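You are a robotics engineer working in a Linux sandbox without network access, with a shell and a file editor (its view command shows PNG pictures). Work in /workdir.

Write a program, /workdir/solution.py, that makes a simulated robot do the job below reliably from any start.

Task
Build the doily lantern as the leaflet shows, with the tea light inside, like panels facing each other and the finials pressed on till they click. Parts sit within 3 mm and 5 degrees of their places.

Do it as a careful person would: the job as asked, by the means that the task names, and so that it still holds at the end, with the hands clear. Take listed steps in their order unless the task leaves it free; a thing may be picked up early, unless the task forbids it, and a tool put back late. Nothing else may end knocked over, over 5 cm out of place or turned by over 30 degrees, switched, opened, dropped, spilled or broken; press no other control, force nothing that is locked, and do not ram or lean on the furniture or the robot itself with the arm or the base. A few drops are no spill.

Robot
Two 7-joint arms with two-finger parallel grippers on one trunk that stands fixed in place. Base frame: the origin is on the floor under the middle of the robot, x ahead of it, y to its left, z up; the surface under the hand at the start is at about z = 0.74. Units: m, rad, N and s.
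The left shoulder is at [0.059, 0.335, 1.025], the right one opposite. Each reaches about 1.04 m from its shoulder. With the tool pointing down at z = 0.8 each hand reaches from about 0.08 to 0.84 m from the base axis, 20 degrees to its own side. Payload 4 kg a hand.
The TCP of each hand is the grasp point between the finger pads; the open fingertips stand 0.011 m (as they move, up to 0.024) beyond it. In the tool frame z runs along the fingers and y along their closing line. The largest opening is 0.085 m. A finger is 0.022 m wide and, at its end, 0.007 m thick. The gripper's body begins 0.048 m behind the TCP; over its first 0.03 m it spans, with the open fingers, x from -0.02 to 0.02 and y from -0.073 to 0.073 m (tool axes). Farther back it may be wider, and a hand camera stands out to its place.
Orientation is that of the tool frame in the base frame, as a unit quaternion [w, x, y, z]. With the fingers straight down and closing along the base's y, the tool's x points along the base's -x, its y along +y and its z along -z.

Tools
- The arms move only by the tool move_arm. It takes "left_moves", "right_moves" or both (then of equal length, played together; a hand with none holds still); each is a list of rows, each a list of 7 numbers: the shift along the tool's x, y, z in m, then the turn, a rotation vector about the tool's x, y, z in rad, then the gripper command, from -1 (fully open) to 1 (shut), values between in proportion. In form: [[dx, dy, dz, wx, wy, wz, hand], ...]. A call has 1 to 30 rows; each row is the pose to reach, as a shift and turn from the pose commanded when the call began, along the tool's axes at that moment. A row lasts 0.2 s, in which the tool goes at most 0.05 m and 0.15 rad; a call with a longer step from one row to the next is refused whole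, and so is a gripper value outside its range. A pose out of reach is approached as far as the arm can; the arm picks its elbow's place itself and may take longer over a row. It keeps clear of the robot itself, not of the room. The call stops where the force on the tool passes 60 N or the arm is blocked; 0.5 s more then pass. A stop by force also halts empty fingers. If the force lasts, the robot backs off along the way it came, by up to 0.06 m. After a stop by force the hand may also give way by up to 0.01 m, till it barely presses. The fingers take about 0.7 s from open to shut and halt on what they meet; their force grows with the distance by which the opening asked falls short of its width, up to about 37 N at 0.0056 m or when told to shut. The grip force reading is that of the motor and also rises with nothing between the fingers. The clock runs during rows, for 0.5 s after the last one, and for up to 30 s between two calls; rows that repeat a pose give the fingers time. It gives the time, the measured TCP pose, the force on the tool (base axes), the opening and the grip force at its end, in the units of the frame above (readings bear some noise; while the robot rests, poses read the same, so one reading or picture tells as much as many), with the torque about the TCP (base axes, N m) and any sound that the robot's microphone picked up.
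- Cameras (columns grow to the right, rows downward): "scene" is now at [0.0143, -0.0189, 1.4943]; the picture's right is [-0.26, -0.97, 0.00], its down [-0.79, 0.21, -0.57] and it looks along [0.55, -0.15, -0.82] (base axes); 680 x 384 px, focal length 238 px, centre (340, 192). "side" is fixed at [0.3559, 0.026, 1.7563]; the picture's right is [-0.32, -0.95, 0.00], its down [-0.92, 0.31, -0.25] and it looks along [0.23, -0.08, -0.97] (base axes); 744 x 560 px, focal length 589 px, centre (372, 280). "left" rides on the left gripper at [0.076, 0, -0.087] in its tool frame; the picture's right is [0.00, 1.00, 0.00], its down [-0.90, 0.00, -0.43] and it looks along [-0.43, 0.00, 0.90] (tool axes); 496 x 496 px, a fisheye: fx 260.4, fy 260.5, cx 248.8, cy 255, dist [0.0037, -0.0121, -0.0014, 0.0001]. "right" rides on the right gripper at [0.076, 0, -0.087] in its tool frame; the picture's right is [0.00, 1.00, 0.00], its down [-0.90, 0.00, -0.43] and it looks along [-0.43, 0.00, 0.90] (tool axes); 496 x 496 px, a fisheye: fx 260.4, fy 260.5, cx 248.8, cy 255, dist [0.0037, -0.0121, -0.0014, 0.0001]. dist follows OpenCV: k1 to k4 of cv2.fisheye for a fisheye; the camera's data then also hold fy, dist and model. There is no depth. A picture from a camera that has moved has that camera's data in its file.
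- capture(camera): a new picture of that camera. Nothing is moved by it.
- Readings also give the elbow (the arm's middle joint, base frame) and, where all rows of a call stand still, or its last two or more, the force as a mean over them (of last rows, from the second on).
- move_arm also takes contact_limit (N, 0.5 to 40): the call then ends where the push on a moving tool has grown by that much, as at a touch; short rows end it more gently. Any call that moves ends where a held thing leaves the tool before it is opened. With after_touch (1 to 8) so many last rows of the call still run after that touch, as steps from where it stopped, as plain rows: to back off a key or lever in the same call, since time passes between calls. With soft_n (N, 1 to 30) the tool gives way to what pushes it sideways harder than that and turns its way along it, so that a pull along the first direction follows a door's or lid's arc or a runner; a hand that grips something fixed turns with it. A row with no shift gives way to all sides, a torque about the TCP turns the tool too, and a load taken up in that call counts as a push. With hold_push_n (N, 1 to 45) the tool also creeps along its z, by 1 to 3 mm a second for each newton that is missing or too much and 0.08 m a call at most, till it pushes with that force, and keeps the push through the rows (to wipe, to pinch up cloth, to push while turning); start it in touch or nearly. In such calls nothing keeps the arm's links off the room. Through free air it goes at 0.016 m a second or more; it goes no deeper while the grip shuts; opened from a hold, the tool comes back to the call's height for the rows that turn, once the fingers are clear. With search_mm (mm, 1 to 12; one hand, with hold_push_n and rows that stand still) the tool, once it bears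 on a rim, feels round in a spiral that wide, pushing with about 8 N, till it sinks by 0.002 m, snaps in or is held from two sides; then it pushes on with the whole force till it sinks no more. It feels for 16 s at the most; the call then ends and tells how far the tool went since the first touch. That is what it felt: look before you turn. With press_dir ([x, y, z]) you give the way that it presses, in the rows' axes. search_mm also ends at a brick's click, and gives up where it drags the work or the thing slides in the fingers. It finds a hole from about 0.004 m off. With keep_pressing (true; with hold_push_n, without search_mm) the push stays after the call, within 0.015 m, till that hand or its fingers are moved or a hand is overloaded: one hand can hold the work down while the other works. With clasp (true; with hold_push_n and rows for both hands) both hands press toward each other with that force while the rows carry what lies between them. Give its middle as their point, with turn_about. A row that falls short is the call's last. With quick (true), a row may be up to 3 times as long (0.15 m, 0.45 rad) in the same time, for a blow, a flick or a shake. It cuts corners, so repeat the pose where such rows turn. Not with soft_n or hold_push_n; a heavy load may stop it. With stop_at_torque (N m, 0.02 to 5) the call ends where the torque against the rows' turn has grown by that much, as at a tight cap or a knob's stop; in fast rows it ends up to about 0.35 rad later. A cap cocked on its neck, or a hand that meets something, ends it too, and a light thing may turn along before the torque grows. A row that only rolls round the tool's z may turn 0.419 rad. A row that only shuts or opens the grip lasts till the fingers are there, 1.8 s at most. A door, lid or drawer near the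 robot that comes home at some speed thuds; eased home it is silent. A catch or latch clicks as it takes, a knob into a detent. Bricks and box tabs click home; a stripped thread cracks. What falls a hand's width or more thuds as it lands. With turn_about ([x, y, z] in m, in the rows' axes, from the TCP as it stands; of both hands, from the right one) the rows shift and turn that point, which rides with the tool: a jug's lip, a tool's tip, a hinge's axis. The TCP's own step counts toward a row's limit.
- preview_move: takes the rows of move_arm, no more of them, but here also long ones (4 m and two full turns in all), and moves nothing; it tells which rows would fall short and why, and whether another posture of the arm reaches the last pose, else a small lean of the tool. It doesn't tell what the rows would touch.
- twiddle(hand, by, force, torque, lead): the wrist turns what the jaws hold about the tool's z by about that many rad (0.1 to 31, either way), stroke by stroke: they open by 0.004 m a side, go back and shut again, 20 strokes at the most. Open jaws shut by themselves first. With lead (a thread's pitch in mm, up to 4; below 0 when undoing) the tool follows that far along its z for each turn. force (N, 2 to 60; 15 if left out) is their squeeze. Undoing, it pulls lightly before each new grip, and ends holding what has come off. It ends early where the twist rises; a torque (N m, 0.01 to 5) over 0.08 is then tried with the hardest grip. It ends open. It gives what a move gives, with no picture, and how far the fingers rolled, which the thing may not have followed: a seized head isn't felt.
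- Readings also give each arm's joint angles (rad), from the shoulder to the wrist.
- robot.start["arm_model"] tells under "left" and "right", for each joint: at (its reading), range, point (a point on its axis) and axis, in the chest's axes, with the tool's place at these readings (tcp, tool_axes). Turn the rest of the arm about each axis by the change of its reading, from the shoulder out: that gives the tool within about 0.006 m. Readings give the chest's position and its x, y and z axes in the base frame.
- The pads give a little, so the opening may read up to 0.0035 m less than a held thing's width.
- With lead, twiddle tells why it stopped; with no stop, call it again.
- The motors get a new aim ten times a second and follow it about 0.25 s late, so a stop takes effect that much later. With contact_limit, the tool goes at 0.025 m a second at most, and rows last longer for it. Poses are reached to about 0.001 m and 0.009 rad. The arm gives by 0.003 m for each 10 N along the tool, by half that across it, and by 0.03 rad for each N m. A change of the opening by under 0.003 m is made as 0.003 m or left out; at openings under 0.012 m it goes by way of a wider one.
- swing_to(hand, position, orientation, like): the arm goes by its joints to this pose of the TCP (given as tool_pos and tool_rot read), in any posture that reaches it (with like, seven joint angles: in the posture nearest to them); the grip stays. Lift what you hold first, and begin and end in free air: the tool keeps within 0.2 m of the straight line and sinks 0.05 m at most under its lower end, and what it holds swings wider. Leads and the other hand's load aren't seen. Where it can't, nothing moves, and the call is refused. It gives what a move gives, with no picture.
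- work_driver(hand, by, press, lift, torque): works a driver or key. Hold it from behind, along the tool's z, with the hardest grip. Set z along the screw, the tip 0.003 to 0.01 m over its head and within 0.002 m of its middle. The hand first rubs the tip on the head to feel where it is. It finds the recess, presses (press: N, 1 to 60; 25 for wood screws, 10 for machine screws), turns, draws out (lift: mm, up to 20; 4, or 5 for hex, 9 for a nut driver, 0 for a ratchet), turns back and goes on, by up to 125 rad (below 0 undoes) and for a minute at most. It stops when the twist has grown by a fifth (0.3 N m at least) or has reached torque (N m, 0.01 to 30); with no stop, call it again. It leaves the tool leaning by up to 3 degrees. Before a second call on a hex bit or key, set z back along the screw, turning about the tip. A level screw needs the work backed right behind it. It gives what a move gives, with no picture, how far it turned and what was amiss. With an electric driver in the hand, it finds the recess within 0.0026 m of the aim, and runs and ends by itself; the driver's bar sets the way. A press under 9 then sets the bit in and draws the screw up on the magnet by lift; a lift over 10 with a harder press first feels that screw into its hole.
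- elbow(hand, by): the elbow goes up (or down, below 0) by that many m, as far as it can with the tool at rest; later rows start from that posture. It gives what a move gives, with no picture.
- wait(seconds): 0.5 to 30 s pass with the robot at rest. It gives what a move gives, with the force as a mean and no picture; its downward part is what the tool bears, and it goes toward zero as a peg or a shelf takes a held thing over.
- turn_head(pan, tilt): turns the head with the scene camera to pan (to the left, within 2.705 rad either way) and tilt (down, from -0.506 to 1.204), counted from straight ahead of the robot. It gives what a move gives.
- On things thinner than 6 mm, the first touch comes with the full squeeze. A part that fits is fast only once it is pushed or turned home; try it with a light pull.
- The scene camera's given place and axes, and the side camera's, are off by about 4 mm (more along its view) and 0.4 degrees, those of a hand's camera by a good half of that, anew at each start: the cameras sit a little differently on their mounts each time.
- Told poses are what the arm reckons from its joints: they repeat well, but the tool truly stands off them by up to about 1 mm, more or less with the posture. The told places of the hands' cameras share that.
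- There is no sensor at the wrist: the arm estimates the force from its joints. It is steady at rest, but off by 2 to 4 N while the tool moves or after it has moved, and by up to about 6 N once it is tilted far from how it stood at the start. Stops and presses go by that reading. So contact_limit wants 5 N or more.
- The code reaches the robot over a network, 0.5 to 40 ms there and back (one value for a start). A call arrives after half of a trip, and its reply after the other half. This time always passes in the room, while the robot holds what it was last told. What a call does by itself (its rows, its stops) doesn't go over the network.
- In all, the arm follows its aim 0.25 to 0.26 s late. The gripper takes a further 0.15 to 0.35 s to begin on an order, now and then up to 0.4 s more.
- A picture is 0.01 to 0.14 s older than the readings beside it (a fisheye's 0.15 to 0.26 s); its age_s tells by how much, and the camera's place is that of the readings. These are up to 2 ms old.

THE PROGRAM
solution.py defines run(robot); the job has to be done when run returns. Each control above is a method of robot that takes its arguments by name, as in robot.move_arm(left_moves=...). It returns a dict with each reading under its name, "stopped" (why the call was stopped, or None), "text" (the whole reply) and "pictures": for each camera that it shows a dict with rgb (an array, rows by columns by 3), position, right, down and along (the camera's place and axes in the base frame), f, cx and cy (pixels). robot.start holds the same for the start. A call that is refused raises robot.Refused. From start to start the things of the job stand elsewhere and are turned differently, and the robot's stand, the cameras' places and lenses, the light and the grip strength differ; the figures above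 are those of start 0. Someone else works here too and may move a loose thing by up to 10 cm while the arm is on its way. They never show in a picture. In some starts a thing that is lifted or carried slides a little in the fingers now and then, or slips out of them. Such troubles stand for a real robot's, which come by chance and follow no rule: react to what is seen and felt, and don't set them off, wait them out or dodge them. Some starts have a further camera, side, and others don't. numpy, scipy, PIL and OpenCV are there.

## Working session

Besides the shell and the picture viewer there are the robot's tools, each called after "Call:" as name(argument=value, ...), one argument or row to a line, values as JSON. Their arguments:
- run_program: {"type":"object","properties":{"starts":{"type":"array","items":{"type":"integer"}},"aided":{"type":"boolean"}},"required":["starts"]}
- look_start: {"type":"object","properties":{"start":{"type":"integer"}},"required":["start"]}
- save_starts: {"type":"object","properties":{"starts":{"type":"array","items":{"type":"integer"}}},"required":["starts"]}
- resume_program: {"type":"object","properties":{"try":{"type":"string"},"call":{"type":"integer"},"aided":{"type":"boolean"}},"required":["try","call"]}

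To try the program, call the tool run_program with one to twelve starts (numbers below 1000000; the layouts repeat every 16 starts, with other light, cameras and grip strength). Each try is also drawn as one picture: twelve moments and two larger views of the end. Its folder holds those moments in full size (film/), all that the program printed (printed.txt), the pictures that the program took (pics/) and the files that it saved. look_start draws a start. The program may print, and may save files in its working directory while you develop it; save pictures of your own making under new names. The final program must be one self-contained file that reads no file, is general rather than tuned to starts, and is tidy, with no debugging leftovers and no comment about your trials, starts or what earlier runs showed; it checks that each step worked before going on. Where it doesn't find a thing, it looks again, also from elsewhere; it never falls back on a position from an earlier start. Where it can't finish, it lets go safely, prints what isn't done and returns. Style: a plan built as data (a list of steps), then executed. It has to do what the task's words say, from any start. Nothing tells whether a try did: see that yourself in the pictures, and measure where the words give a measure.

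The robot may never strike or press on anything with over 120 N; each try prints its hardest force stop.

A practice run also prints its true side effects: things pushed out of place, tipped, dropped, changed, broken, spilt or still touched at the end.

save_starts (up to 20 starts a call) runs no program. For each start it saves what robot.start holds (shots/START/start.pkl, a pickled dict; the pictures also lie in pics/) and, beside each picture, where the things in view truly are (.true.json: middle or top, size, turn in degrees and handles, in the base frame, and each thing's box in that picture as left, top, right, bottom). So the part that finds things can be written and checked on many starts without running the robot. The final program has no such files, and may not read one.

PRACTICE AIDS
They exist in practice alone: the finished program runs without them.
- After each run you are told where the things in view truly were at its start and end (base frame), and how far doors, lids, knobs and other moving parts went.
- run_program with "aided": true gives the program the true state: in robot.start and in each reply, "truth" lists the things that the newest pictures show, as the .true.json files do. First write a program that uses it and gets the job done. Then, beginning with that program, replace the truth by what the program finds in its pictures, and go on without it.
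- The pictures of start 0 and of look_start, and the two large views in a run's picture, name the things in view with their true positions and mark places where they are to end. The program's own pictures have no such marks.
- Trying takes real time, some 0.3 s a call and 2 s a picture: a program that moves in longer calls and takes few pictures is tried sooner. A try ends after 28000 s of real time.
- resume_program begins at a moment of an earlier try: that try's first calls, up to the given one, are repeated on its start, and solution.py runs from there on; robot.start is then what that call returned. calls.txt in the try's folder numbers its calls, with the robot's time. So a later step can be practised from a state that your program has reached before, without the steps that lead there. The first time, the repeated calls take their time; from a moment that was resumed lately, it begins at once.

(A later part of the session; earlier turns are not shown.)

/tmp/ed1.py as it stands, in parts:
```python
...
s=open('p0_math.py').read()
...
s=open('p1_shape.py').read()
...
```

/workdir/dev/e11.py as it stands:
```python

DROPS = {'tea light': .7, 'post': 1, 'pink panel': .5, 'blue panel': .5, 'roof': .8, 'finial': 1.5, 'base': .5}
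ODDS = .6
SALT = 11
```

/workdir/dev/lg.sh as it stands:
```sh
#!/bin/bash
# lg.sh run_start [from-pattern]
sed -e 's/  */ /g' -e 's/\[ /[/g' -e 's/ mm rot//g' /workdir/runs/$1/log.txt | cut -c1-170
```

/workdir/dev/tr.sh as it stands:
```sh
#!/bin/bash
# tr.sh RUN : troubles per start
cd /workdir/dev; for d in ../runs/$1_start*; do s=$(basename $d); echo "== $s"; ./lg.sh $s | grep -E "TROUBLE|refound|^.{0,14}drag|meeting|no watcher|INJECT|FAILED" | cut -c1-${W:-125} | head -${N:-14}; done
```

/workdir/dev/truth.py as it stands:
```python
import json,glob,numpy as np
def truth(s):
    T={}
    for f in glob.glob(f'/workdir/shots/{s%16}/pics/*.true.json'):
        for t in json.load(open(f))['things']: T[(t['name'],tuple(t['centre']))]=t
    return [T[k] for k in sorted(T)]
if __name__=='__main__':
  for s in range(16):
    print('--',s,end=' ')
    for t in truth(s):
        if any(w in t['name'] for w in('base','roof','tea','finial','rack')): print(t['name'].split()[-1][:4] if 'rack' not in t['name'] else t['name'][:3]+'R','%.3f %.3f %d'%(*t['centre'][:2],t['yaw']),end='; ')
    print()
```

```bash
cd /workdir; N=26 W=110 dev/tr.sh 027 | grep -v refound
```

```text
== 027_start1
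[95 27s] INJECT drop post [0.608 -0. 0.886]
[98 27s] TROUBLE the post slipped out of the fingers
[114 36s] drag left [-0.048 -0.013 0. ] True [528.74 33.33 784.44] [-142.23 -82.68 -31.53] 1.0643082678830766
[119 36s] dragged [-0.045 -0.013 -0. ] [4.5 1. 7.6]
[145 45s] drag left [0.043 -0.025 0. ] True [480.66 20.92 782.78] [90.46 -155.62 -0. ] 0.6630767565221112
[150 46s] dragged [0.045 -0.026 -0.001] [0.5 -0.2 9.1]
[173 54s] drag right [0.12 -0.051 0. ] True [525.06 -4.14 784.84] [99.42 -150.05 -0. ] 0.42807106384731086
[179 55s] dragged [0.12 -0.049 -0.004] [-1.3 0.7 8.4]
[206 63s] TROUBLE the post is not where it was
[238 71s] meeting right 46 0.26 [0.488 -0.112 0.886] 1
[399 104s] INJECT drop pink panel [0.557 0.043 0.993]
[402 104s] TROUBLE the pink panel slipped out of the fingers
[416 121s] drag right [-0.089 0.011 0. ] True [443.67 31.59 779.62] [135. 119.05 0. ] 1.038856336601882
[424 121s] dragged [-0.084 0.012 -0.016] [8.6 -2.4 7.2]
== 027_start12
[79 24s] INJECT drop post [0.593 -0.03 0.871]
[82 24s] TROUBLE the post slipped out of the fingers
[109 30s] meeting left 46 0.21 [0.65 -0.125 0.903] 1
[331 57s] INJECT drop blue panel [0.52 -0.076 0.987]
[334 57s] TROUBLE the blue panel slipped out of the fingers
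[369 66s] meeting left 3 0.36 [0.652 -0.113 0.893] 1
[489 82s] INJECT drop finial [0.577 -0.201 0.933]
[492 82s] TROUBLE the finial slipped out of the fingers
[502 153s] drag right [0.092 -0.092 0. ] True [481.71 -145.84 809.14] [-104.14 104.06 37.9 ] 3.640684444657687
[508 156s] dragged [0.091 -0.09 -0.045] [-5.6 4.4 7.2]
[531 164s] TROUBLE the finial is not where it was
[550 248s] drag right [0.064 -0.064 0. ] True [486.77 -144.74 807.53] [-104.14 104.06 37.9 ] 3.602862551806478
[557 250s] dragged [0.064 -0.063 -0.043] [-5.8 3.1 3.2]
[574 272s] drag right [0.138 0.075 0. ] False [465.79 -278.33 769.05] [44.21 -174.49 -0. ] 0.4270210209196095
== 027_start13
[51 23s] INJECT drop tea light [0.486 -0.144 0.81 ]
[54 23s] TROUBLE the tea light slipped out of the fingers
[112 37s] INJECT drop post [0.691 0.203 0.971]
[115 37s] TROUBLE the post slipped out of the fingers
[142 42s] meeting right 46 0.11 [0.656 -0.075 0.9 ] 1
[289 57s] INJECT drop pink panel [0.498 -0.026 1.107]
[292 57s] TROUBLE the pink panel slipped out of the fingers
[344 84s] meeting left 3 0.2 [0.653 -0.119 0.899] 1
[454 95s] INJECT drop blue panel [0.488 0.059 0.955]
[457 95s] TROUBLE the blue panel slipped out of the fingers
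[486 103s] meeting left 2 0.22 [0.65 -0.119 0.898] 1
[570 115s] INJECT drop finial [0.494 -0.101 0.96 ]
[573 115s] TROUBLE the finial slipped out of the fingers
[616 123s] INJECT drop finial [0.455 -0.151 0.887]
[619 123s] TROUBLE the finial slipped out of the fingers
== 027_start3
[33 18s] TROUBLE the finial slipped out of the fingers
[54 24s] TROUBLE the finial is not where it was
[98 32s] INJECT drop tea light [0.463 -0.171 0.829]
[101 32s] TROUBLE the tea light slipped out of the fingers
[144 68s] TROUBLE the tea light was not found again
[181 98s] TROUBLE the tea light was not found again
[218 120s] TROUBLE the tea light was not found again
[260 159s] TROUBLE the tea light was not found again
== 027_start6
[37 18s] INJECT drop base [0.405 -0.002 0.794]
[40 18s] TROUBLE the base slipped out of the fingers
[69 29s] TROUBLE the base slipped out of the fingers
[145 44s] INJECT drop post [0.512 -0.02 0.973]
[148 44s] TROUBLE the post slipped out of the fingers
[178 52s] meeting right 29 1.22 [0.65 -0.088 0.922] 20
[229 58s] no watcher
[580 98s] INJECT drop finial [0.525 -0.107 0.941]
[583 98s] TROUBLE the finial slipped out of the fingers
[608 104s] INJECT drop finial [0.541 0.005 0.899]
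[611 104s] TROUBLE the finial slipped out of the fingers
== 027_start7
[38 19s] TROUBLE the base slipped out of the fingers
[126 38s] INJECT drop post [0.571 -0.146 0.865]
[129 38s] TROUBLE the post slipped out of the fingers
[156 44s] meeting left 28 0.55 [0.65 -0.125 0.895] 1
[241 54s] TROUBLE the post slipped out of the fingers
[266 62s] meeting left 28 0.51 [0.65 -0.125 0.895] 1
[346 71s] TROUBLE the pink panel slipped out of the fingers
[374 78s] meeting left 4 1.16 [0.655 -0.118 0.899] 1
[376 78s] TROUBLE the pink panel slipped out of the fingers
[401 85s] meeting left 4 1.31 [0.545 -0.017 0.905] 1
[556 106s] TROUBLE the finial slipped out of the fingers
[569 120s] drag right [0.121 0.008 0. ] False [490. -48.81 767.09] [5.84 -179.91 -0. ] 0.19240568669225716
[578 120s] dragged [0.121 0.007 0. ] [-1. -1.2 1.9]
```

```bash
cd /workdir; dev/lg.sh 027_start1 | awk -F'[][ ]' '$2>=396' | grep -v "match" | cut -c1-170 | head -70; grep -n -i "stop" runs/027_start1/trace.txt | grep -v "contact" | cut -c1-330 | head
```

```text
[396 104s] rack standing 0.93 hanging 0.56 risen 18.3 [-0.07 -0.49 -0.03] [0.06 0.01 -0.1 ]
[399 104s] INJECT drop pink panel [0.557 0.043 0.993]
[402 104s] TROUBLE the pink panel slipped out of the fingers
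[416 109s] refound pink panel [0.476 0.026 0.754] [422.16 35.05 753.82] [-51.17 81.97 -63.61] 0.84
[416 112s] refound pink panel [0.476 0.026 0.754] [422.15 35.08 753.96] [-51.21 82.09 -63.56] 0.84
[416 112s] choose pink panel None 3
[416 114s] choose pink panel None 3
[416 114s] choose pink panel None 4
[416 115s] choose pink panel None 4
[416 121s] drag right [-0.089 0.011 0. ] True [443.67 31.59 779.62] [135. 119.05 0. ] 1.038856336601882
[424 121s] dragged [-0.084 0.012 -0.016] [8.6 -2.4 7.2]
[436 126s] refound pink panel [0.474 0.027 0.754] [419.82 35.09 754.75] [84.8 53.27 75.17] 0.85
[445 132s] refound pink panel [0.474 0.027 0.754] [419.85 35.38 754.75] [-51.8 82.21 -63.13] 0.86
[445 132s] choose pink panel None inf
[445 133s] choose pink panel None inf
[445 139s] drag right [-0.089 0.011 0. ] True [441.4 32.05 780.23] [135. 119.05 0. ] 1.050257525804863
[450 139s] dragged [-0.084 0.012 -0.017] [4.4 -2.9 7.8]
[462 144s] refound pink panel [0.472 0.026 0.754] [418.33 34.08 754.31] [84.17 54.29 75.12] 0.87
[471 151s] refound pink panel [0.472 0.027 0.754] [418.41 34.29 754.14] [-52.43 81.45 -62.74] 0.87
[471 151s] choose pink panel None inf
[471 152s] choose pink panel None inf
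[471 155s] drag right [-0.089 0.011 0. ] True [440. 31.28 779.7 ] [135. 119.05 0. ] 0.9157719579107322
[476 156s] dragged [-0.085 0.012 -0.016] [7.2 -1.9 8.4]
[488 160s] refound pink panel [0.47 0.027 0.755] [524.41 19.66 753.52] [-60.19 -70.93 51.6 ] 0.82
[497 167s] refound pink panel [0.471 0.027 0.755] [524.59 20.5 754.22] [77.71 -65.96 -86.95] 0.84
[497 167s] choose pink panel None inf
[497 168s] choose pink panel None inf
[497 171s] drag right [-0.113 0.064 0. ] True [470.53 27.26 780.97] [155.64 90.43 0. ] 0.7890209121516933
[503 171s] dragged [-0.109 0.065 -0.001] [3.6 -3.3 6.3]
[514 175s] refound pink panel [0.361 0.092 0.754] [307.51 100.79 753.72] [-51.46 81.93 -64.15] 0.81
[522 179s] refound pink panel [0.361 0.092 0.753] [307.14 100.99 753.37] [-51.96 81.82 -64.42] 0.84
[522 179s] TROUBLE no pink panel can be brought to its place
[523 179s] choose pink panel None 3
[523 180s] choose pink panel ('left', 22) 0.97
[526 180s] TROUBLE the left arm was stopped on its way: stopped (left hand): the force on the tool passed its limit at 71 N (the readings are from after the stop); the co
[527 180s] choose pink panel None 3
[527 180s] choose pink panel ('right', 22) 0.99
[532 181s] confirm pink panel 0.09 0.09 [0.99 -0.28 -0.03] [0.04 0.15 0. ]
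[532 181s] TROUBLE the pink panel is not where it was
[543 186s] refound pink panel [0.323 0.061 0.753] [273.32 84.68 749.45] [-44.2 86.8 -81.67] 0.75
[550 193s] refound pink panel [0.323 0.061 0.754] [372.32 37.87 757.01] [-76.04 -59.25 40.7 ] 0.78
[550 193s] choose pink panel None 3
[550 193s] choose pink panel ('right', 23) 0.91
[553 193s] confirm pink panel 0.83 0.83 [7.97 1.67 0.46] [0.66 -3.48 -0.22]
[556 193s] settle 1 [-0.2 -0.2 0.1]
[558 193s] table [0.31 -0.02 4.93] [-0.03 0.07 0.01] [0.5 -0.9 -1.7]
[562 194s] meeting left 3 0.2 [0.653 -0.119 0.899] 1
[570 196s] in hand 0.90 [0.19 3.1 0.16] [0.45 -0.05 2.22] 
[584 198s] slips 0.96 0.96 [0.07 -0.02 0.02] [-0. -0.06 -0.04]
[584 198s] measure pink panel 0.96 [-0.11 0.03 1.85] [-0.04 0.23 -0.22] | 0.88 [-0.11 0.26 -0.07] [-0.02 -0.02 -0.03]
[588 198s] measure pink panel 0.96 [0.01 -0.02 0.12] [-0.03 -0.11 0.01] | 0.88 [-0.21 -0.7 -0.08] [-0.01 -0.01 0. ]
[589 198s] settle 1 [-0. -0. 0.5]
[590 198s] peck pink panel 0 [-0.44 -0.24 104.63] [0.08 0.11 0.14] [1.9 1.5 -0.6]
[591 198s] lowered pink panel 0 [0.3 -0.47 0.32] [0.08 -0.05 0.14] [1.4 0.2 3.6]
[595 198s] placed pink panel 0.89 [0.64 -0.12 -0. ] [-0.08 0.01 0.23] 
[595 198s] == slide in a pink panel
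[595 199s] choose pink panel ('left', 2) 0.38
[600 199s] confirm pink panel 0.07 0.02 [-1.81 0.12 0.01] [3.17 0.31 -0.12]
[600 199s] TROUBLE the panel rack is not where it was
[610 201s] refound panel rack [0.439 0.147 0.749] [439.13 146.93 740.14] [0. 0. 135.72] 0.24
[630 207s] refound panel rack [0.439 0.147 0.749] [438.7 146.98 740.1 ] [0.03 0.05 135.75] 0.24
[630 207s] TROUBLE the panel rack was not found again
[640 209s] refound panel rack [0.439 0.147 0.749] [439.06 147.03 740.12] [0. 0. 135.76] 0.25
[660 214s] refound panel rack [0.439 0.147 0.749] [438.75 147.07 740.11] [0.05 0.03 135.81] 0.23
[660 214s] TROUBLE the panel rack was not found again
[670 215s] refound panel rack [0.439 0.147 0.749] [439.03 146.93 740.12] [-0. 0. 135.75] 0.24
[690 220s] refound panel rack [0.439 0.147 0.749] [438.75 147.07 740.25] [0.02 0.05 135.79] 0.24
[690 220s] TROUBLE the panel rack was not found again
[700 222s] refound panel rack [0.439 0.147 0.749] [439.03 147.09 740.08] [-0.02 -0.01 135.81] 0.24
[720 227s] refound panel rack [0.439 0.147 0.749] [438.87 147.28 740. ] [0.03 -0.02 135.86] 0.24
985:#526 t=1316 L swing   -> p=[376.6, 103.4, 859.3] F=[-0.4, 1.6, 11.9] w=82.5 g=0.0 stopped (left hand): the force on the tool passed its limit at 71 N (the readings are from after the stop); the commanded pose is now the measured onearmgap min [401, 475, 378, 456] end [401, 475, 378, 456]
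986:LOG TROUBLE the left arm was stopped on its way: stopped (left hand): the force on the tool passed its limit at 71 N (the readings are from after the stop); the commanded pose is now the measured one
```

View /workdir/runs/027_start1/film.png

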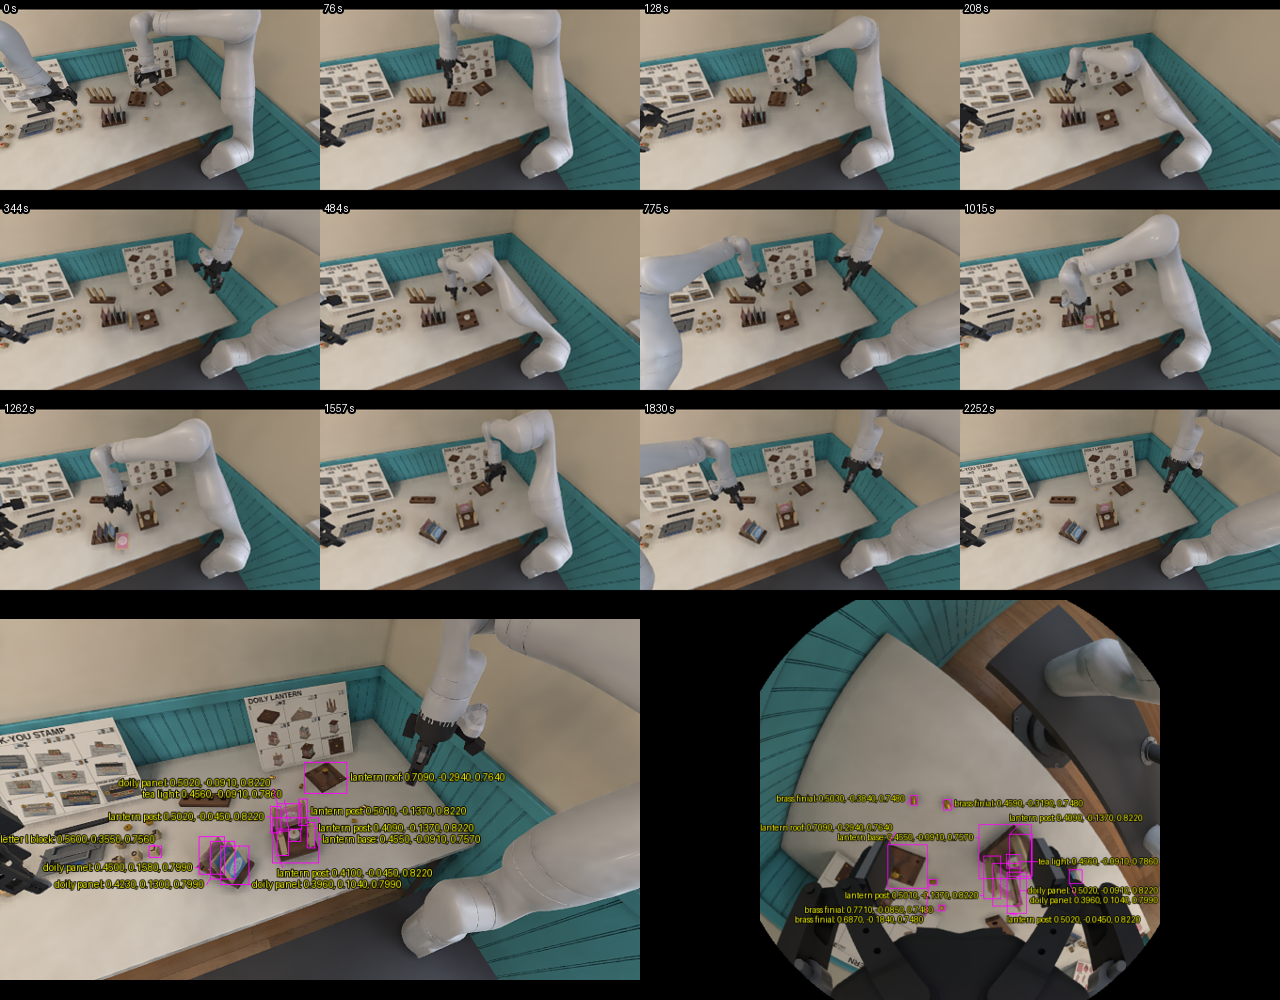

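```bash
cd /workdir; dev/lg.sh 027_start1 | grep -E "^\[(610|630) " | cut -c1-150; echo; dev/lg.sh 027_start3 | grep -E "^\[(1[01][0-9]|14[0-9]) " | cut -c1-150 | head -24; echo;  dev/lg.sh 027_start12 | awk -F'[][ ]' '$2>=489' | grep -v "  match" | cut -c1-150 | head -50; cat dev/sv.py dev/off.py | head -80
```

```text
[610 201s] match 0.40 0.40 -0.16 None [439.13 146.93 740.14] [0. 0. 135.72]
[610 201s] match 0.42 0.42 -0.30 None [381.44 88.62 740.31] [0.06 -0.02 -43.94]
[610 201s] refound panel rack [0.439 0.147 0.749] [439.13 146.93 740.14] [0. 0. 135.72] 0.24
[630 206s] match 0.39 0.39 -0.15 None [438.7 146.98 740.1 ] [0.03 0.05 135.75]
[630 207s] match 0.03 0.03 -0.16 None [192.88 83.82 740.01] [-0. 0.01 176.32]
[630 207s] match 0.03 0.03 -0.17 None [192.66 4.75 740. ] [-0. 0. 4.61]
[630 207s] refound panel rack [0.439 0.147 0.749] [438.7 146.98 740.1 ] [0.03 0.05 135.75] 0.24
[630 207s] TROUBLE the panel rack was not found again

[101 32s] TROUBLE the tea light slipped out of the fingers
[111 32s] match 0.40 -0.14 0.08 base [426.21 -164.55 766.72] [0.03 0.08 -0.04]
[111 33s] match 0.58 0.24 -0.04 None [510.33 -187.23 762.05] [13.91 -103.96 22.08]
[111 33s] match 0.50 0.06 -0.04 None [502.78 -190.36 752.12] [2.28 -1.35 -0.46]
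[111 34s] match 0.44 0.17 -0.04 None [494.2 -191.36 757.2 ] [5.33 91.61 -5.9 ]
[111 34s] match 0.51 0.03 -0.04 None [496.64 -190.71 764.43] [1.11 139.04 -1.39]
[111 34s] match 0.42 0.01 -0.04 None [499.61 -198.39 760.59] [-50.28 82.7 47.42]
[111 34s] match 0.53 -0.04 -0.04 None [499.98 -196.64 763.16] [-71.4 121.22 29.95]
[111 34s] match 0.53 0.06 -0.04 None [509.27 -197.5 759.68] [-99.11 43.01 100.49]
[111 34s] match 0.53 -0.01 -0.04 None [506.07 -194.93 767.54] [-128.09 73.65 54.68]
[111 34s] match 0.59 0.20 -0.04 None [511.09 -193.05 756.41] [-121.33 7.3 126.6 ]
[111 34s] match 0.66 0.09 -0.04 None [509.03 -189.57 767.61] [-167.65 0.69 65.42]
[111 34s] match 0.51 0.07 -0.04 None [507.66 -183.21 760.01] [86.84 51.73 -91.13]
[111 34s] match 0.56 0.08 -0.04 None [506.35 -186.2 767.41] [129.97 75.29 -50.89]
[111 34s] match 0.52 0.05 -0.04 None [497.55 -185.35 759.18] [36.9 84.96 -36.19]
[111 34s] match 0.51 0.01 -0.04 None [500.19 -185.56 765.6 ] [72.41 121.84 -30.67]
[111 34s] match 0.57 0.24 0.00 None [509.38 -187.68 758.94] [15.68 -89.55 24.38]
[111 34s] match 0.41 0.25 -0.04 None [510.09 -178.02 772.15] [99.7 -29.74 -109.46]
[111 34s] match 0.44 0.04 -0.04 None [499.55 -178.46 766.45] [1.74 6.73 -0.43]
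[111 34s] match 0.43 0.02 -0.04 None [492.91 -178.62 777.32] [-3.99 88.43 3.79]
[111 34s] match 0.50 -0.01 -0.04 None [494.52 -177.65 781.52] [-0.59 136.39 -0.06]
[111 34s] match 0.46 0.04 -0.04 None [496.49 -184.27 777.36] [-47.63 80.16 47.29]
[111 34s] match 0.54 0.02 -0.04 None [499.26 -182.41 782.58] [-67.81 117.34 29.39]
[111 34s] match 0.43 0.10 -0.04 None [505.73 -183.72 774.24] [-93.48 51.74 91.6 ]

[489 82s] INJECT drop finial [0.577 -0.201 0.933]
[492 82s] TROUBLE the finial slipped out of the fingers
[502 83s] match 0.01 -0.22 0.08 base [531.41 -121.45 885.49] [0.09 0.01 90.05]
[502 83s] match 0.38 0.92 -0.04 None [483.27 -135.49 763.46] [-0.13 -0.83 -0.08]
[502 83s] match 0.59 0.75 -0.04 None [474.44 -134.39 777.68] [-3.22 89.18 4.02]
[502 84s] match 0.35 0.83 -0.04 None [481.26 -147.03 777.16] [-46.69 81.16 46.55]
[502 84s] match 0.33 0.65 -0.04 None [490.11 -146.58 776.84] [-91.15 51.72 91.98]
[502 84s] match 0.33 0.92 -0.04 None [496.15 -136.96 773.07] [-128.07 0.6 125.89]
[502 84s] match 0.45 0.79 -0.04 None [489.56 -129.11 778.58] [87.4 49.98 -93.66]
[502 84s] match 0.39 0.71 -0.04 None [479.22 -128.24 773.57] [45.08 79.57 -47.01]
[502 84s] match 0.15 0.80 -0.04 None [824.78 -342.91 772.69] [0.1 -0.73 -0.07]
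[502 84s] match 0.10 0.53 -0.04 None [815.53 -346.14 785.53] [0.57 89.61 -0.45]
[502 84s] match 0.28 0.24 -0.04 None [817.46 -357.31 786.54] [-45.33 79.91 46.67]
[502 84s] match 0.46 0.48 -0.04 None [837.38 -353.44 787.22] [-87.71 53.04 90.12]
[502 84s] match 0.17 0.53 -0.04 None [837.33 -346.2 785.5 ] [125.91 1.62 -126.74]
[502 84s] match 0.69 0.35 -0.04 None [838.76 -329.17 784.9 ] [89.35 53.76 -89.33]
[502 84s] match 0.36 0.35 -0.04 None [827.1 -331.72 785.32] [45.08 82.55 -44.36]
[502 84s] match 0.39 0.61 -0.04 None [479.62 -131.24 752.9 ] [-0.09 -1.61 -0.04]
[502 84s] match 0.84 0.77 -0.04 None [471.77 -130.41 762.64] [-0.5 89.91 0.5 ]
[502 84s] match 0.26 0.69 -0.04 None [475.92 -139.77 761.34] [-47.44 81.7 46.62]
[502 84s] match 0.21 0.69 -0.04 None [488. -139.66 762.1 ] [-89.6 52.48 90.72]
[502 84s] match 0.77 0.84 -0.04 None [496.81 -131.13 762.41] [-125.78 0.58 128.26]
[502 84s] match 0.39 0.70 -0.04 None [485.26 -122.5 762.98] [90.88 51.39 -91.89]
[502 84s] match 0.00 0.72 -0.04 None [477. -121.95 761.89] [46.72 80.93 -46.72]
[502 84s] refound finial [0.483 -0.13 0.763] [471.77 -130.41 762.64] [-0.5 89.91 0.5 ] 0.76
[502 85s] match 0.01 -0.22 0.08 base [531.41 -121.45 885.49] [0.09 0.01 90.05]
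[502 85s] match 0.42 0.75 -0.04 None [483.89 -133.49 768.51] [0.64 -3.6 -0.06]
[502 85s] match 0.55 0.75 -0.04 None [474.38 -133.91 777.49] [-1.97 88.99 2.81]
[502 85s] match 0.53 0.75 -0.04 None [481.97 -141.47 777.02] [-45.64 79.27 47.17]
[502 85s] match 0.49 0.69 -0.04 None [487.77 -141.87 781.25] [-85.16 50.06 93.56]
[502 85s] match 0.64 0.67 -0.04 None [495.07 -131.15 772.84] [123.9 3.5 -127.65]
[502 85s] match 0.59 0.75 -0.04 None [490.85 -123.99 776.53] [88.83 49.98 -94.19]
[502 85s] match 0.35 0.83 -0.04 None [477.88 -125.37 775.53] [45.52 80.18 -46.92]
[502 85s] refound finial [0.485 -0.133 0.777] [490.85 -123.99 776.53] [88.83 49.98 -94.19] 0.63
[502 86s] choose finial None 3
[502 87s] choose finial None inf
[502 89s] choose finial None inf
[502 90s] choose finial None inf
[502 92s] choose finial None inf
[502 92s] choose finial None 4
[502 94s] choose finial None inf
[502 95s] choose finial None inf
[502 97s] choose finial None inf
[502 98s] choose finial None inf
[502 153s] drag right [0.092 -0.092 0. ] True [481.71 -145.84 809.14] [-104.14 104.06 37.9 ] 3.640684444657687
[508 156s] dragged [0.091 -0.09 -0.045] [-5.6 4.4 7.2]
[519 157s] match 0.19 -0.22 0.08 base [532.82 -124.13 885.37] [0.47 -0.06 90.02]
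[519 157s] match 0.59 0.19 -0.04 None [483.21 -265.09 736.94] [-0.96 -0.73 0.09]
[519 157s] match 0.69 0.22 -0.04 None [477.61 -265.61 747.02] [-0.78 88.62 0.29]
[519 157s] match 0.66 0.28 -0.04 None [480.47 -270.94 746.81] [-47.98 81.74 46.85]
# sv.py run_start out ids... : pictures (with the model as it was believed when taken, if o)
exec(open('/workdir/dev/g2.py').read())
run,out=sys.argv[1:3]; ims=[]; os.path.exists(out) and os.remove(out); sc=float(os.environ.get('SC',1)); crop=eval(os.environ.get('CROP','None'))
for a in sys.argv[3:]:
    v=V(run,int(a.rstrip('o')))
    B=[Body(n,SHAPES[n],T) for n,T,h in getattr(v,'bodies',[]) if n!='leaflet']
    if a.endswith('o'): im=overlay(v,B,sc=sc,crop=crop or (0,0,*v.size))
    else: im=overlay(v,[Body('x',SHAPES['base'],np.eye(4))],sc=sc,crop=crop or (0,0,*v.size),raw=True)
    cv2.putText(im,str(v.id)+v.camera[0],(4,16),0,.55,(0,255,255),2); ims.append(im)
sheet(ims,out)
import sys; sys.argv=['x']
exec(open('/workdir/dev/t7.py').read().replace("if __name__=='__main__':","if 0:"))
def upto(s):
    global S,TRIES; S=s; TRIES=1; B=Off(FakeRobot(S%16))
    for title,action,*a in PLAN:
        try: getattr(Off,action.__name__)(B,*a)
        except Trouble as e: print(s,title,a,e); break
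    return B
def why(B,h,T,widths,ign=()):
    sp=Space(B.scene,h,ign,parked=True); q,e,w,room=h.kinematics.inverse(T); i=room.argmax()
    g=np.min([sp.gaps(T,e[i],x) for x in widths],0); g[[2,3,6,7]]-=.004; g[8:]-=.008
    return 'room %.2f bend %.2f q7 %.2f gap %.0f@%d'%(room[i],abs(q[i,3]),q[i,6],g.min()*1000,g.argmin())
```

```bash
cd /workdir/dev; export OMP_NUM_THREADS=1; cat g2.py dbg.py | head -120; grep -n "look" ../runs/027_start3/trace.txt | sed -n 8,22p | tr '\n' ' '; echo; grep -n "look" ../runs/027_start12/trace.txt | awk -F'#' '{split($2,a," "); if (a[1]>490 && a[1]<560) printf "%s ", a[1]}'; echo; grep -n "look" ../runs/027_start1/trace.txt | awk -F'#' '{split($2,a," "); if (a[1]>400 && a[1]<632) printf "%s ", a[1]}'; cat t10.py | head -50
```

```text
import glob,time,os
for f in ['p0_math','p1_shape','p1b_parts','p2_view','p3_arm','p4_space','p5_find','p6_scene','p7_grips','p8_build','p9_plan','fake','dbg']:
    if os.path.exists(f'/workdir/dev/{f}.py'): exec(compile(open(f'/workdir/dev/{f}.py').read(),f,'exec'))
import sys; sys.path.insert(0,'/workdir/dev')
from truth import truth
def survey_views(s): return lvs('%s_start%d/../%s_start%d/..//%s_start%d'%(('006' if s<8 else '007',s)*3),{}) if 0 else [lv(f,M) for M in [{}] for f in sorted(glob.glob('/workdir/runs/%s_start%d/v*.pkl'%('006' if s<8 else '007',s)))]
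def true_bodies(s):
    B=[];po=[];pa=[]
    for t in truth(s):
        x,y,z=t['centre']; a=t['yaw']*DEG; n=t['name']
        k={'lantern base':'base','lantern roof':'roof','tea light':'tea light'}.get(n)
        if k: B.append(Body(k,SHAPES[k],flat_pose(x,y,TABLE,a)))
        elif n=='lantern post': po.append(Body('post',SHAPES['post'],flat_pose(x,y,.745,a)))
        elif n=='doily panel': pa.append(Body('panel',None,flat_pose(x,y,z,a)@turn(EX,3.5*DEG)@pose((0,0,-.0545))))
        elif n=='brass finial': B.append(Body('finial',SHAPES['finial'],flat_pose(x,y,.7479,a)@turn(EY,np.pi/2)@pose((0,0,-.011))))
    po.sort(key=lambda b:b.T[1,3]); pa.sort(key=lambda b:b.T[1,3])
    for i,b in enumerate(pa): b.name='blue panel' if i<2 else 'pink panel'; b.shape=SHAPES[b.name]
    for n,L in(('post rack',po),('panel rack',pa)):
        c=np.mean([b.T[:3,3] for b in L],0); B.append(Body(n,SHAPES[n],flat_pose(c[0],c[1],TABLE,heading(L[-1].T[:3,3]-L[0].T[:3,3])-np.pi/2)))
    return B+po+pa

log=print

import re
def V(run,i): return lv(min(glob.glob(f'/workdir/runs/{run}/v*.pkl'),key=lambda f:abs(int(re.search(r'/v(\d+)_',f)[1])-i-.1)))
import pickle
def tool_of(rd,h):
    q=rd[h+'_tool_rot']; return pose(rd[h+'_tool_pos'],Rotation.from_quat([q[1],q[2],q[3],q[0]]).as_matrix())
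def load_view(f,mounts):
    p=pickle.load(open(f,'rb')); rd=p['reading']
    if 'left_tool_rot' not in rd:
        v=View(p,mounts[p['cam']],{},{}); v.camera=p['cam']; v.name=p['name']
        v.tools={p['cam']:v.told@inv(pose((.0758,0,-.0874),rotation(EY*-25.5*DEG)@rotation(EZ*90*DEG)))}; v.widths={p['cam']:.085}; return v
    v=View(p,mounts[p['cam']],{h:tool_of(rd,h) for h in('left','right')},{h:rd[h+'_width'] for h in('left','right')}); v.camera=p['cam']; v.name=p['name']; v.rd=rd
    return v
def overlay(v,bodies,scene=(),sc=4,pad=12,crop=None,raw=False,found=True):
    scn=list(scene)+[b for b in bodies if b not in scene]
    px=np.vstack([v.project(apply(b.seen_at(v),b.shape.corners)) for b in bodies])
    lo=np.clip(px.min(0)-pad,0,v.size-2).astype(int); hi=np.clip(px.max(0)+pad,lo+2,v.size).astype(int)
    if crop is not None: lo=np.array(crop[:2]); hi=np.array(crop[2:])
    im=cv2.resize(np.clip(v.image[lo[1]:hi[1],lo[0]:hi[0],::-1]*200,0,255).astype(np.uint8),None,fx=sc,fy=sc,interpolation=cv2.INTER_CUBIC)
    if not raw:
      for b in bodies:
        loc,n,t,w=find_edges(v,b,scn,2)
        P=v.project(apply(b.seen_at(v),loc))
        for p,tt,ww in zip(P,t,w):
            ok=ww>0.1 and norm(p-tt)<1
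            cv2.circle(im,tuple((((p-lo+.5)*sc-.5)*16).astype(int)),16,(0,255,0) if ok else (0,0,255),-1,cv2.LINE_AA,4)
    return im
def sheet(ims,out,W=1500):
    rows=[];cur=[];x=0
    for i in ims:
        i=i[:,:W]
        if x+i.shape[1]>W: rows.append(cur);cur=[];x=0
        cur.append(i);x+=i.shape[1]
    rows.append(cur)
    M=np.zeros((sum(max(i.shape[0] for i in r) for r in rows),max(sum(i.shape[1] for i in r) for r in rows),3),np.uint8);y=0
    for r in rows:
        x=0
        for i in r: M[y:y+i.shape[0],x:x+i.shape[1]]=i;x+=i.shape[1]
        y+=max(i.shape[0] for i in r)
    cv2.imwrite(out,M)
def show(T): return '%s mm rot %s'%((T[:3,3]*1000).round(2),(rotvec(T)/DEG).round(2))
np.set_printoptions(precision=4,suppress=True,linewidth=200)

def lv(f,mounts=None):
    d=pickle.load(open(f,'rb')); v=View.__new__(View); v.__dict__.update(d); v.rgb=v.rgb.astype(np.float32); v.local=np.eye(4)
    if mounts is None: v.mount=Mount(); v.mount.local=d['mount']
    else: v.mount=mounts.setdefault(v.camera,Mount())
    v.remote={}; v.image=v.rgb/v.white(); v.linear=v.image**2.2; return v
def lvs(run,mounts=None,lo=0,hi=9999):
    import glob,re
    fs=sorted(glob.glob(f'/workdir/runs/{run}*/v*.pkl'),key=lambda f:int(re.search(r'/v(\d+)_',f)[1]))
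    return [lv(f,mounts) for f in fs if lo<=int(re.search(r'/v(\d+)_',f)[1])<=hi]

class FH:
    def __init__(s,name,T=None): s.name=name; s.T=T
    def seen_at(s,v): return v.tools[s.name]
22:#21 look right 25:#24 look right 36:#27 look right 48:#37 look right 51:#40 look right 54:#43 look right 74:#46 look right 77:#49 look right 92:#54 look left 99:#59 look right 102:#62 look right 105:#65 look right 118:#69 look left 122:#73 look right 136:#76 look right 
496 499 502 513 516 519 523 527 531 537 540 543 546 550 
407 412 416 428 432 436 440 445 454 458 462 466 471 480 484 488 492 497 507 510 514 519 522 532 536 539 543 546 550 553 569 570 583 584 587 588 594 595 600 604 607 610 612 614 616 619 622 624 627 630 # offline recovery planning: python t10.py seeds...  (random lying part, at a random stage)
exec(open('/workdir/dev/t7.py').read().split("if __name__")[0])
_l=log
def log(*a):
    if a[0] in('meeting','drag'): OUT.append('{%s %s %s}'%(a[0],a[1],a[2] if a[0]=='drag' else '%s=%s'%(a[2],a[3])))
    else: _l(*a)
class Off2(Off):
    def hand_over(self,giver,seat):
        self.rig.look=lambda *c:[None,None]; self.scene.best_fit=lambda *a,**k:1; self.shut=lambda h,g:(setattr(h,'grip',g),setattr(h,'width',g.width),True)[2]
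        Handler.hand_over(self,giver,seat)
    def drag(self,body):
        self.scene.refind=lambda b:None; Handler.drag(self,body)
def fit(v,free,*a,**k): return {b:(100,100) for b in free}
def groove_turn(*a): return 0
def show(T): return ''
def fmove2(h,*P,**k): fmove(h,*P,**k)
def random_rest(B,body,r):
    sc=B.scene; base=sc.base
    for _ in range(1000):
        a=body.T[:3,3]; s=r.uniform(0,1); p=a+(base.T[:3,3]-a)*s+r.normal(size=3)*.07
        if body.name=='post': R=LYING@turn(EZ,r.integers(4)*np.pi/2)
        elif body.name=='finial': R=[LYING,LYING,np.eye(4)][r.integers(3)]
        elif body.name in PANELS: R=turn(EX,np.pi/2)
        elif body.name=='roof': R=turn(EX,146*DEG)
        else: R=turn(EY,[90,134][r.integers(2)]*DEG)
        T=pose((p[0],p[1],.8))@turn(EZ,r.uniform(0,7))@R@pose(-body.shape.middle)
        T=raised(T,TABLE-apply(T,body.shape.corners)[:,2].min())
        if p[0]>.3 and all(room_around(body.shape,T,o)>.001 for o in sc.bodies if o is not body): return T
if __name__=='__main__':
  kind=sys.argv[1]
  for seed in map(int,sys.argv[2:]):
    r=np.random.default_rng(seed); S=seed%16
    B=Off2(FakeRobot(S)); TRIES=1
    steps=[k for k,s in enumerate(PLAN) if kind in s[0]]; K=r.choice(steps); K=int(K)
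    B.survey(); B.choose_site(); sc=B.scene; sc.base.put(B.site); B.site_base()
    for b in B.loose(but=sc.base):
        if b.name in ROOM_AROUND and room_around(LANTERN,B.site,b)<.03: b.put(B.table_seats(b,b.T)[0].T)
    def nameof(a): return a[0] if len(a)==2 else 'finial'
    for title,action,*a in PLAN[5:K]:
        n=nameof(a); b=[b for b in sc.named(n) if b.parent is not sc.base][0]; b.local,b.parent=turn(EZ,a[-1]*np.pi/2)@SEATS[n][0],sc.base
    title,action,*a=PLAN[K]; n=nameof(a); b=[b for b in sc.named(n) if b.parent is not sc.base][0]
    b.origin=Seat(n,b.T); b.put(random_rest(B,b,r)); OUT.clear(); t=time.time()
    room=min(room_around(b.shape,b.T,o) for o in sc.bodies if o is not b); m=b.middle
    try: B.perform(getattr(Off2,action.__name__),a)
    except Trouble as e: OUT.append('FAIL')
    print(seed,n,a[-1],m.round(2)[:2],'room %.0f'%(room*1000),'%.0fs'%(time.time()-t),*OUT,flush=True)
```

```bash
cd /workdir/dev; export OMP_NUM_THREADS=1; SC=.75 python sv.py 027_start3 /tmp/a.png 104 108 111 116; SC=.75 python sv.py 027_start12 /tmp/b.png 496 499 502 513; SC=.75 python sv.py 027_start1 /tmp/c.png 407 416 497 610; python -c "
import cv2,numpy as np
cv2.imwrite('/tmp/a.png',np.vstack([cv2.imread('/tmp/%s.png'%k) for k in 'abc']))"
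```

```text
(no output)
```

View /tmp/a.png

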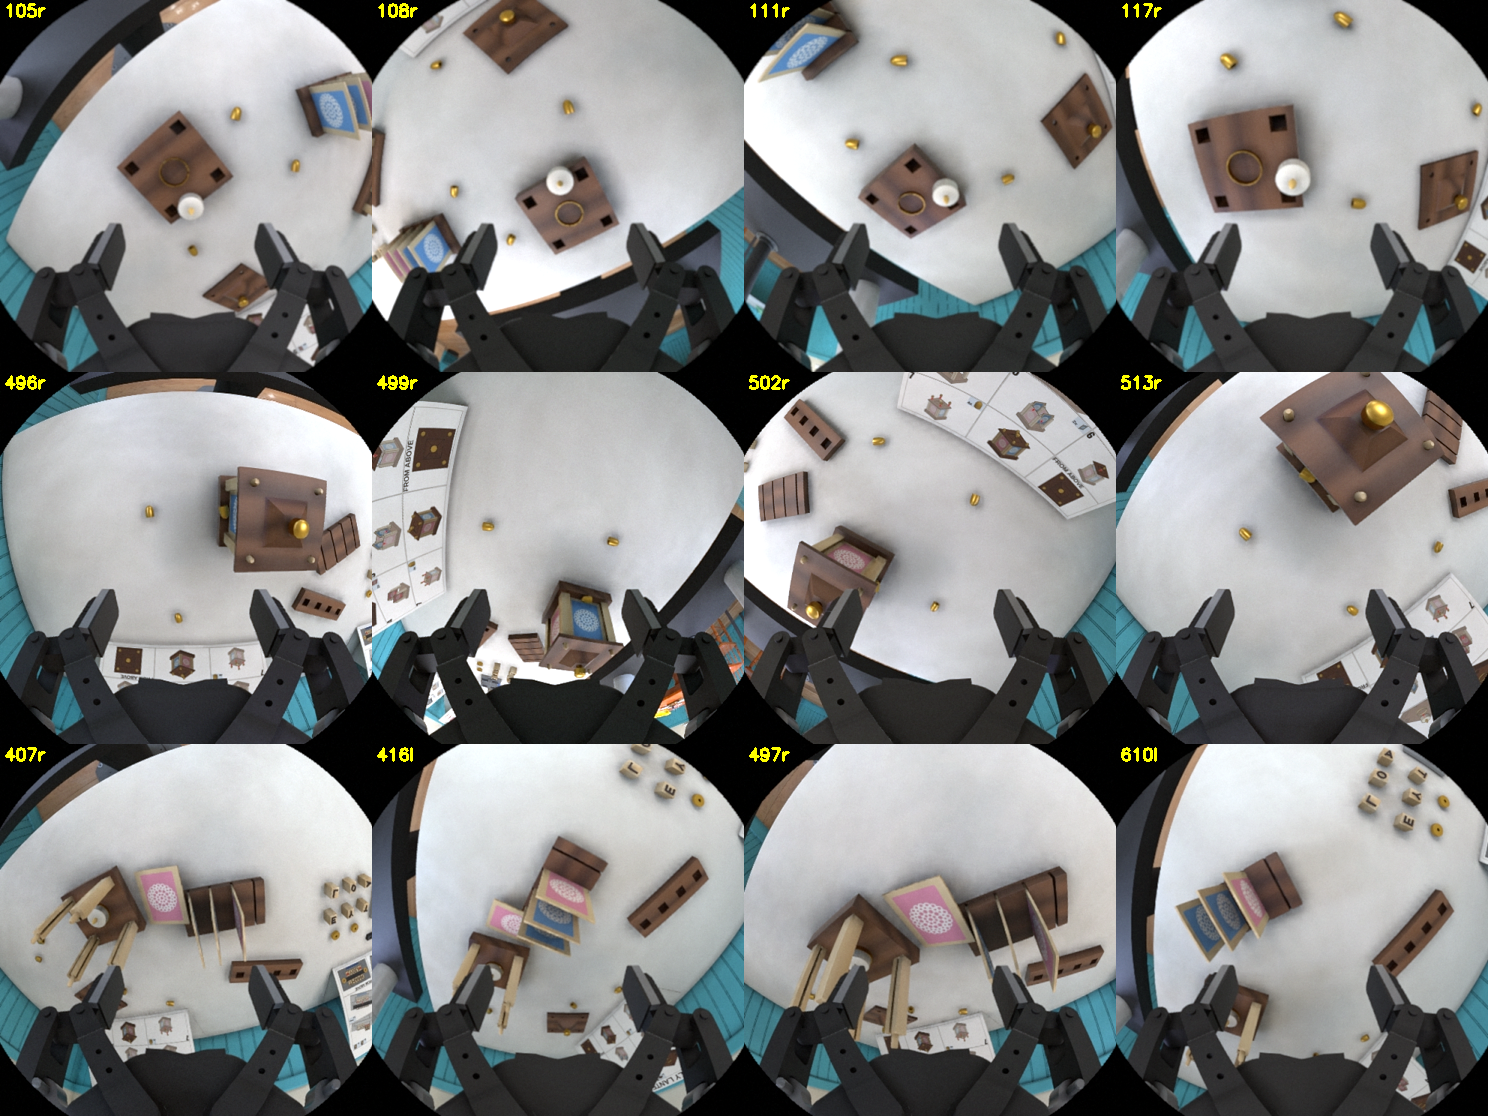

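```bash
cd /workdir/dev; cat b1.py; cat fake.py | head -30; cat t11.py | head -40
```

```text
# bench helpers: rebuild scene + views of a run
exec(open('/workdir/dev/g2.py').read())
def ids(run,lo,hi): return [i for i in sorted(int(re.search(r'/v(\d+)_',f)[1]) for f in glob.glob(f'/workdir/runs/{run}/v*.pkl')) if lo<=i<=hi]
def bench(run,lo,hi):
    vs=[V(run,i) for i in ids(run,lo,hi)]
    sc=Scene.__new__(Scene); sc.lids=[]; sc.bodies=[part(n,T) for n,T,h in vs[0].bodies]; sc.base=sc.named('base')[0]; sc.far,sc.right,sc.screens=.81,-.6,[part('leaflet',shifted(sc.named('leaflet')[0].T,EY*NEXT_LEAFLET))]
    sc.first_views=[V(run,i) for i in ids(run,0,30)[:8]]; then=[part(n,T) for n,T,h in V(run,ids(run,0,60)[8]).bodies]
    for v in sc.first_views: v.allow_for(then+sc.screens)
    return sc,vs
def lost(sc,name): return max(sc.named(name),key=lambda b:apply(b.T,b.shape.corners)[:,2].min())
def rv(p,r): return pose(np.array(p)*MM,rotation(np.array(r)*DEG))
PAL=np.array([(255,255,255),(150,200,240),(40,70,130),(0,200,255),(30,30,60),(200,100,255),(255,120,0),(0,0,0),(0,255,0),(160,160,0)],np.uint8)
def cls(v): return PAL[v.classes]
def rawim(v): return np.clip(v.image[...,::-1]*200,0,255).astype(np.uint8)
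def builder(run,lo,hi):
    sc,vs=bench(run,lo,hi); B=Builder(FakeRobot(int(run.split('start')[1])%16)); sc.rig=B.rig; B.scene=sc; B.site=sc.base.T
    sc.right=-pickle.load(open('/workdir/shots/scene%d.pkl'%(int(run.split('start')[1])%16),'rb'))[1][1,3]; sc.far=sc.named('leaflet')[0].T[0,3]
    for b in sc.bodies:
        for c in sc.named('base','post rack','panel rack'):
            if c is not b and b.parent is None and b.name not in('base','post rack','panel rack') and lean(b.T)<.1 and .744<b.T[2,3]<.9 and np.all(np.abs(apply(inv(c.T),b.T[:3,3])[:2])<c.shape.corners.max(0)[:2]): b.put(b.T,c)
    return B,vs
import pickle
class FakeRobot:
    class Refused(Exception): pass
    def __init__(s,n): s.start=pickle.load(open(f'/workdir/shots/{n}/start.pkl','rb')); s.state=dict(s.start); s.log=[]
    def swing_to(s,hand,position,orientation,like):
        st=s.state; st[hand+'_tool_pos']=position; st[hand+'_tool_rot']=orientation; st[hand+'_joint angles']=like
        ch=pose(s.start['chest position'],np.array(s.start['chest axes']).T)
        st[hand+'_elbow']=Kinematics(s.start['arm_model'][hand],ch).forward(np.array([like]))[0][0,3]; s.log.append((hand,np.round(position,2)))
        return dict(st)
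    def capture(s,camera): return s.start
# finial close to the finished lantern: python t11.py seeds...
exec(open("/workdir/dev/t10.py").read().split("\nif __name__")[0])
def stage(seed):
    r=np.random.default_rng(seed); global S; S=seed%16
    B=Off2(FakeRobot(S)); B.survey(); B.choose_site(); sc=B.scene; sc.base.put(B.site); B.site_base()
    for b in B.loose(but=sc.base):
        if b.name in ROOM_AROUND and room_around(LANTERN,B.site,b)<.04: b.put(B.table_seats(b,b.T)[0].T)
    for title,action,*a in PLAN[5:15]:
        n=a[0]; b=[b for b in sc.named(n) if b.parent is not sc.base][0]; b.local,b.parent=turn(EZ,a[-1]*np.pi/2)@SEATS[n][0],sc.base
    return B,r
if __name__=='__main__':
  for seed in map(int,sys.argv[1:]):
    B,r=stage(seed); sc=B.scene; base=sc.base; f=sc.named('finial')[0]; res=[]; t=time.time()
    for side in range(4):
        yaw=r.choice([np.pi/2,-np.pi/2,r.uniform(0,7),r.uniform(0,7)]); g=r.choice([.0005,.0005,.005,.012]); L=pose((0,r.uniform(-.06,.06),.0079))@turn(EZ,yaw)@LYING@pose(-f.shape.middle)
        L=shifted(L,EX*(.064+g-apply(L,f.shape.corners)[:,0].min())); f.put(base.T@turn(EZ,side*np.pi/2)@L)
        if min(room_around(f.shape,f.T,o) for o in B.loose(but=f))<0: continue
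        for h in B.hands: T,q,e=home(h); fswing(h,T,q)
        c=B.choose([f],None,GRIPS['finial']+PICKING_GRIPS['finial'])
        if c: h,w=c[0],B.way_to_take(c[0],f,c[2])[0]; s='grip%d'%(GRIPS['finial']+PICKING_GRIPS['finial']).index(c[2]); h.width=c[2].opening
        else:
            try: h,w,e,top=B.way_to_drag(f); s='top' if top else 'sweep'; h.width=0
            except Trouble as x: s='NONE'; w=None
        if w and not try_routes(sc,h,w.before,w.q): s+=' NOROUTE'
        res.append('s%d y%d g%d %s |'%(side,wrap(yaw)/DEG,g*1000,s))
    print(seed,base.T[:2,3].round(2),*res,'%.0fs'%(time.time()-t),flush=True)
```

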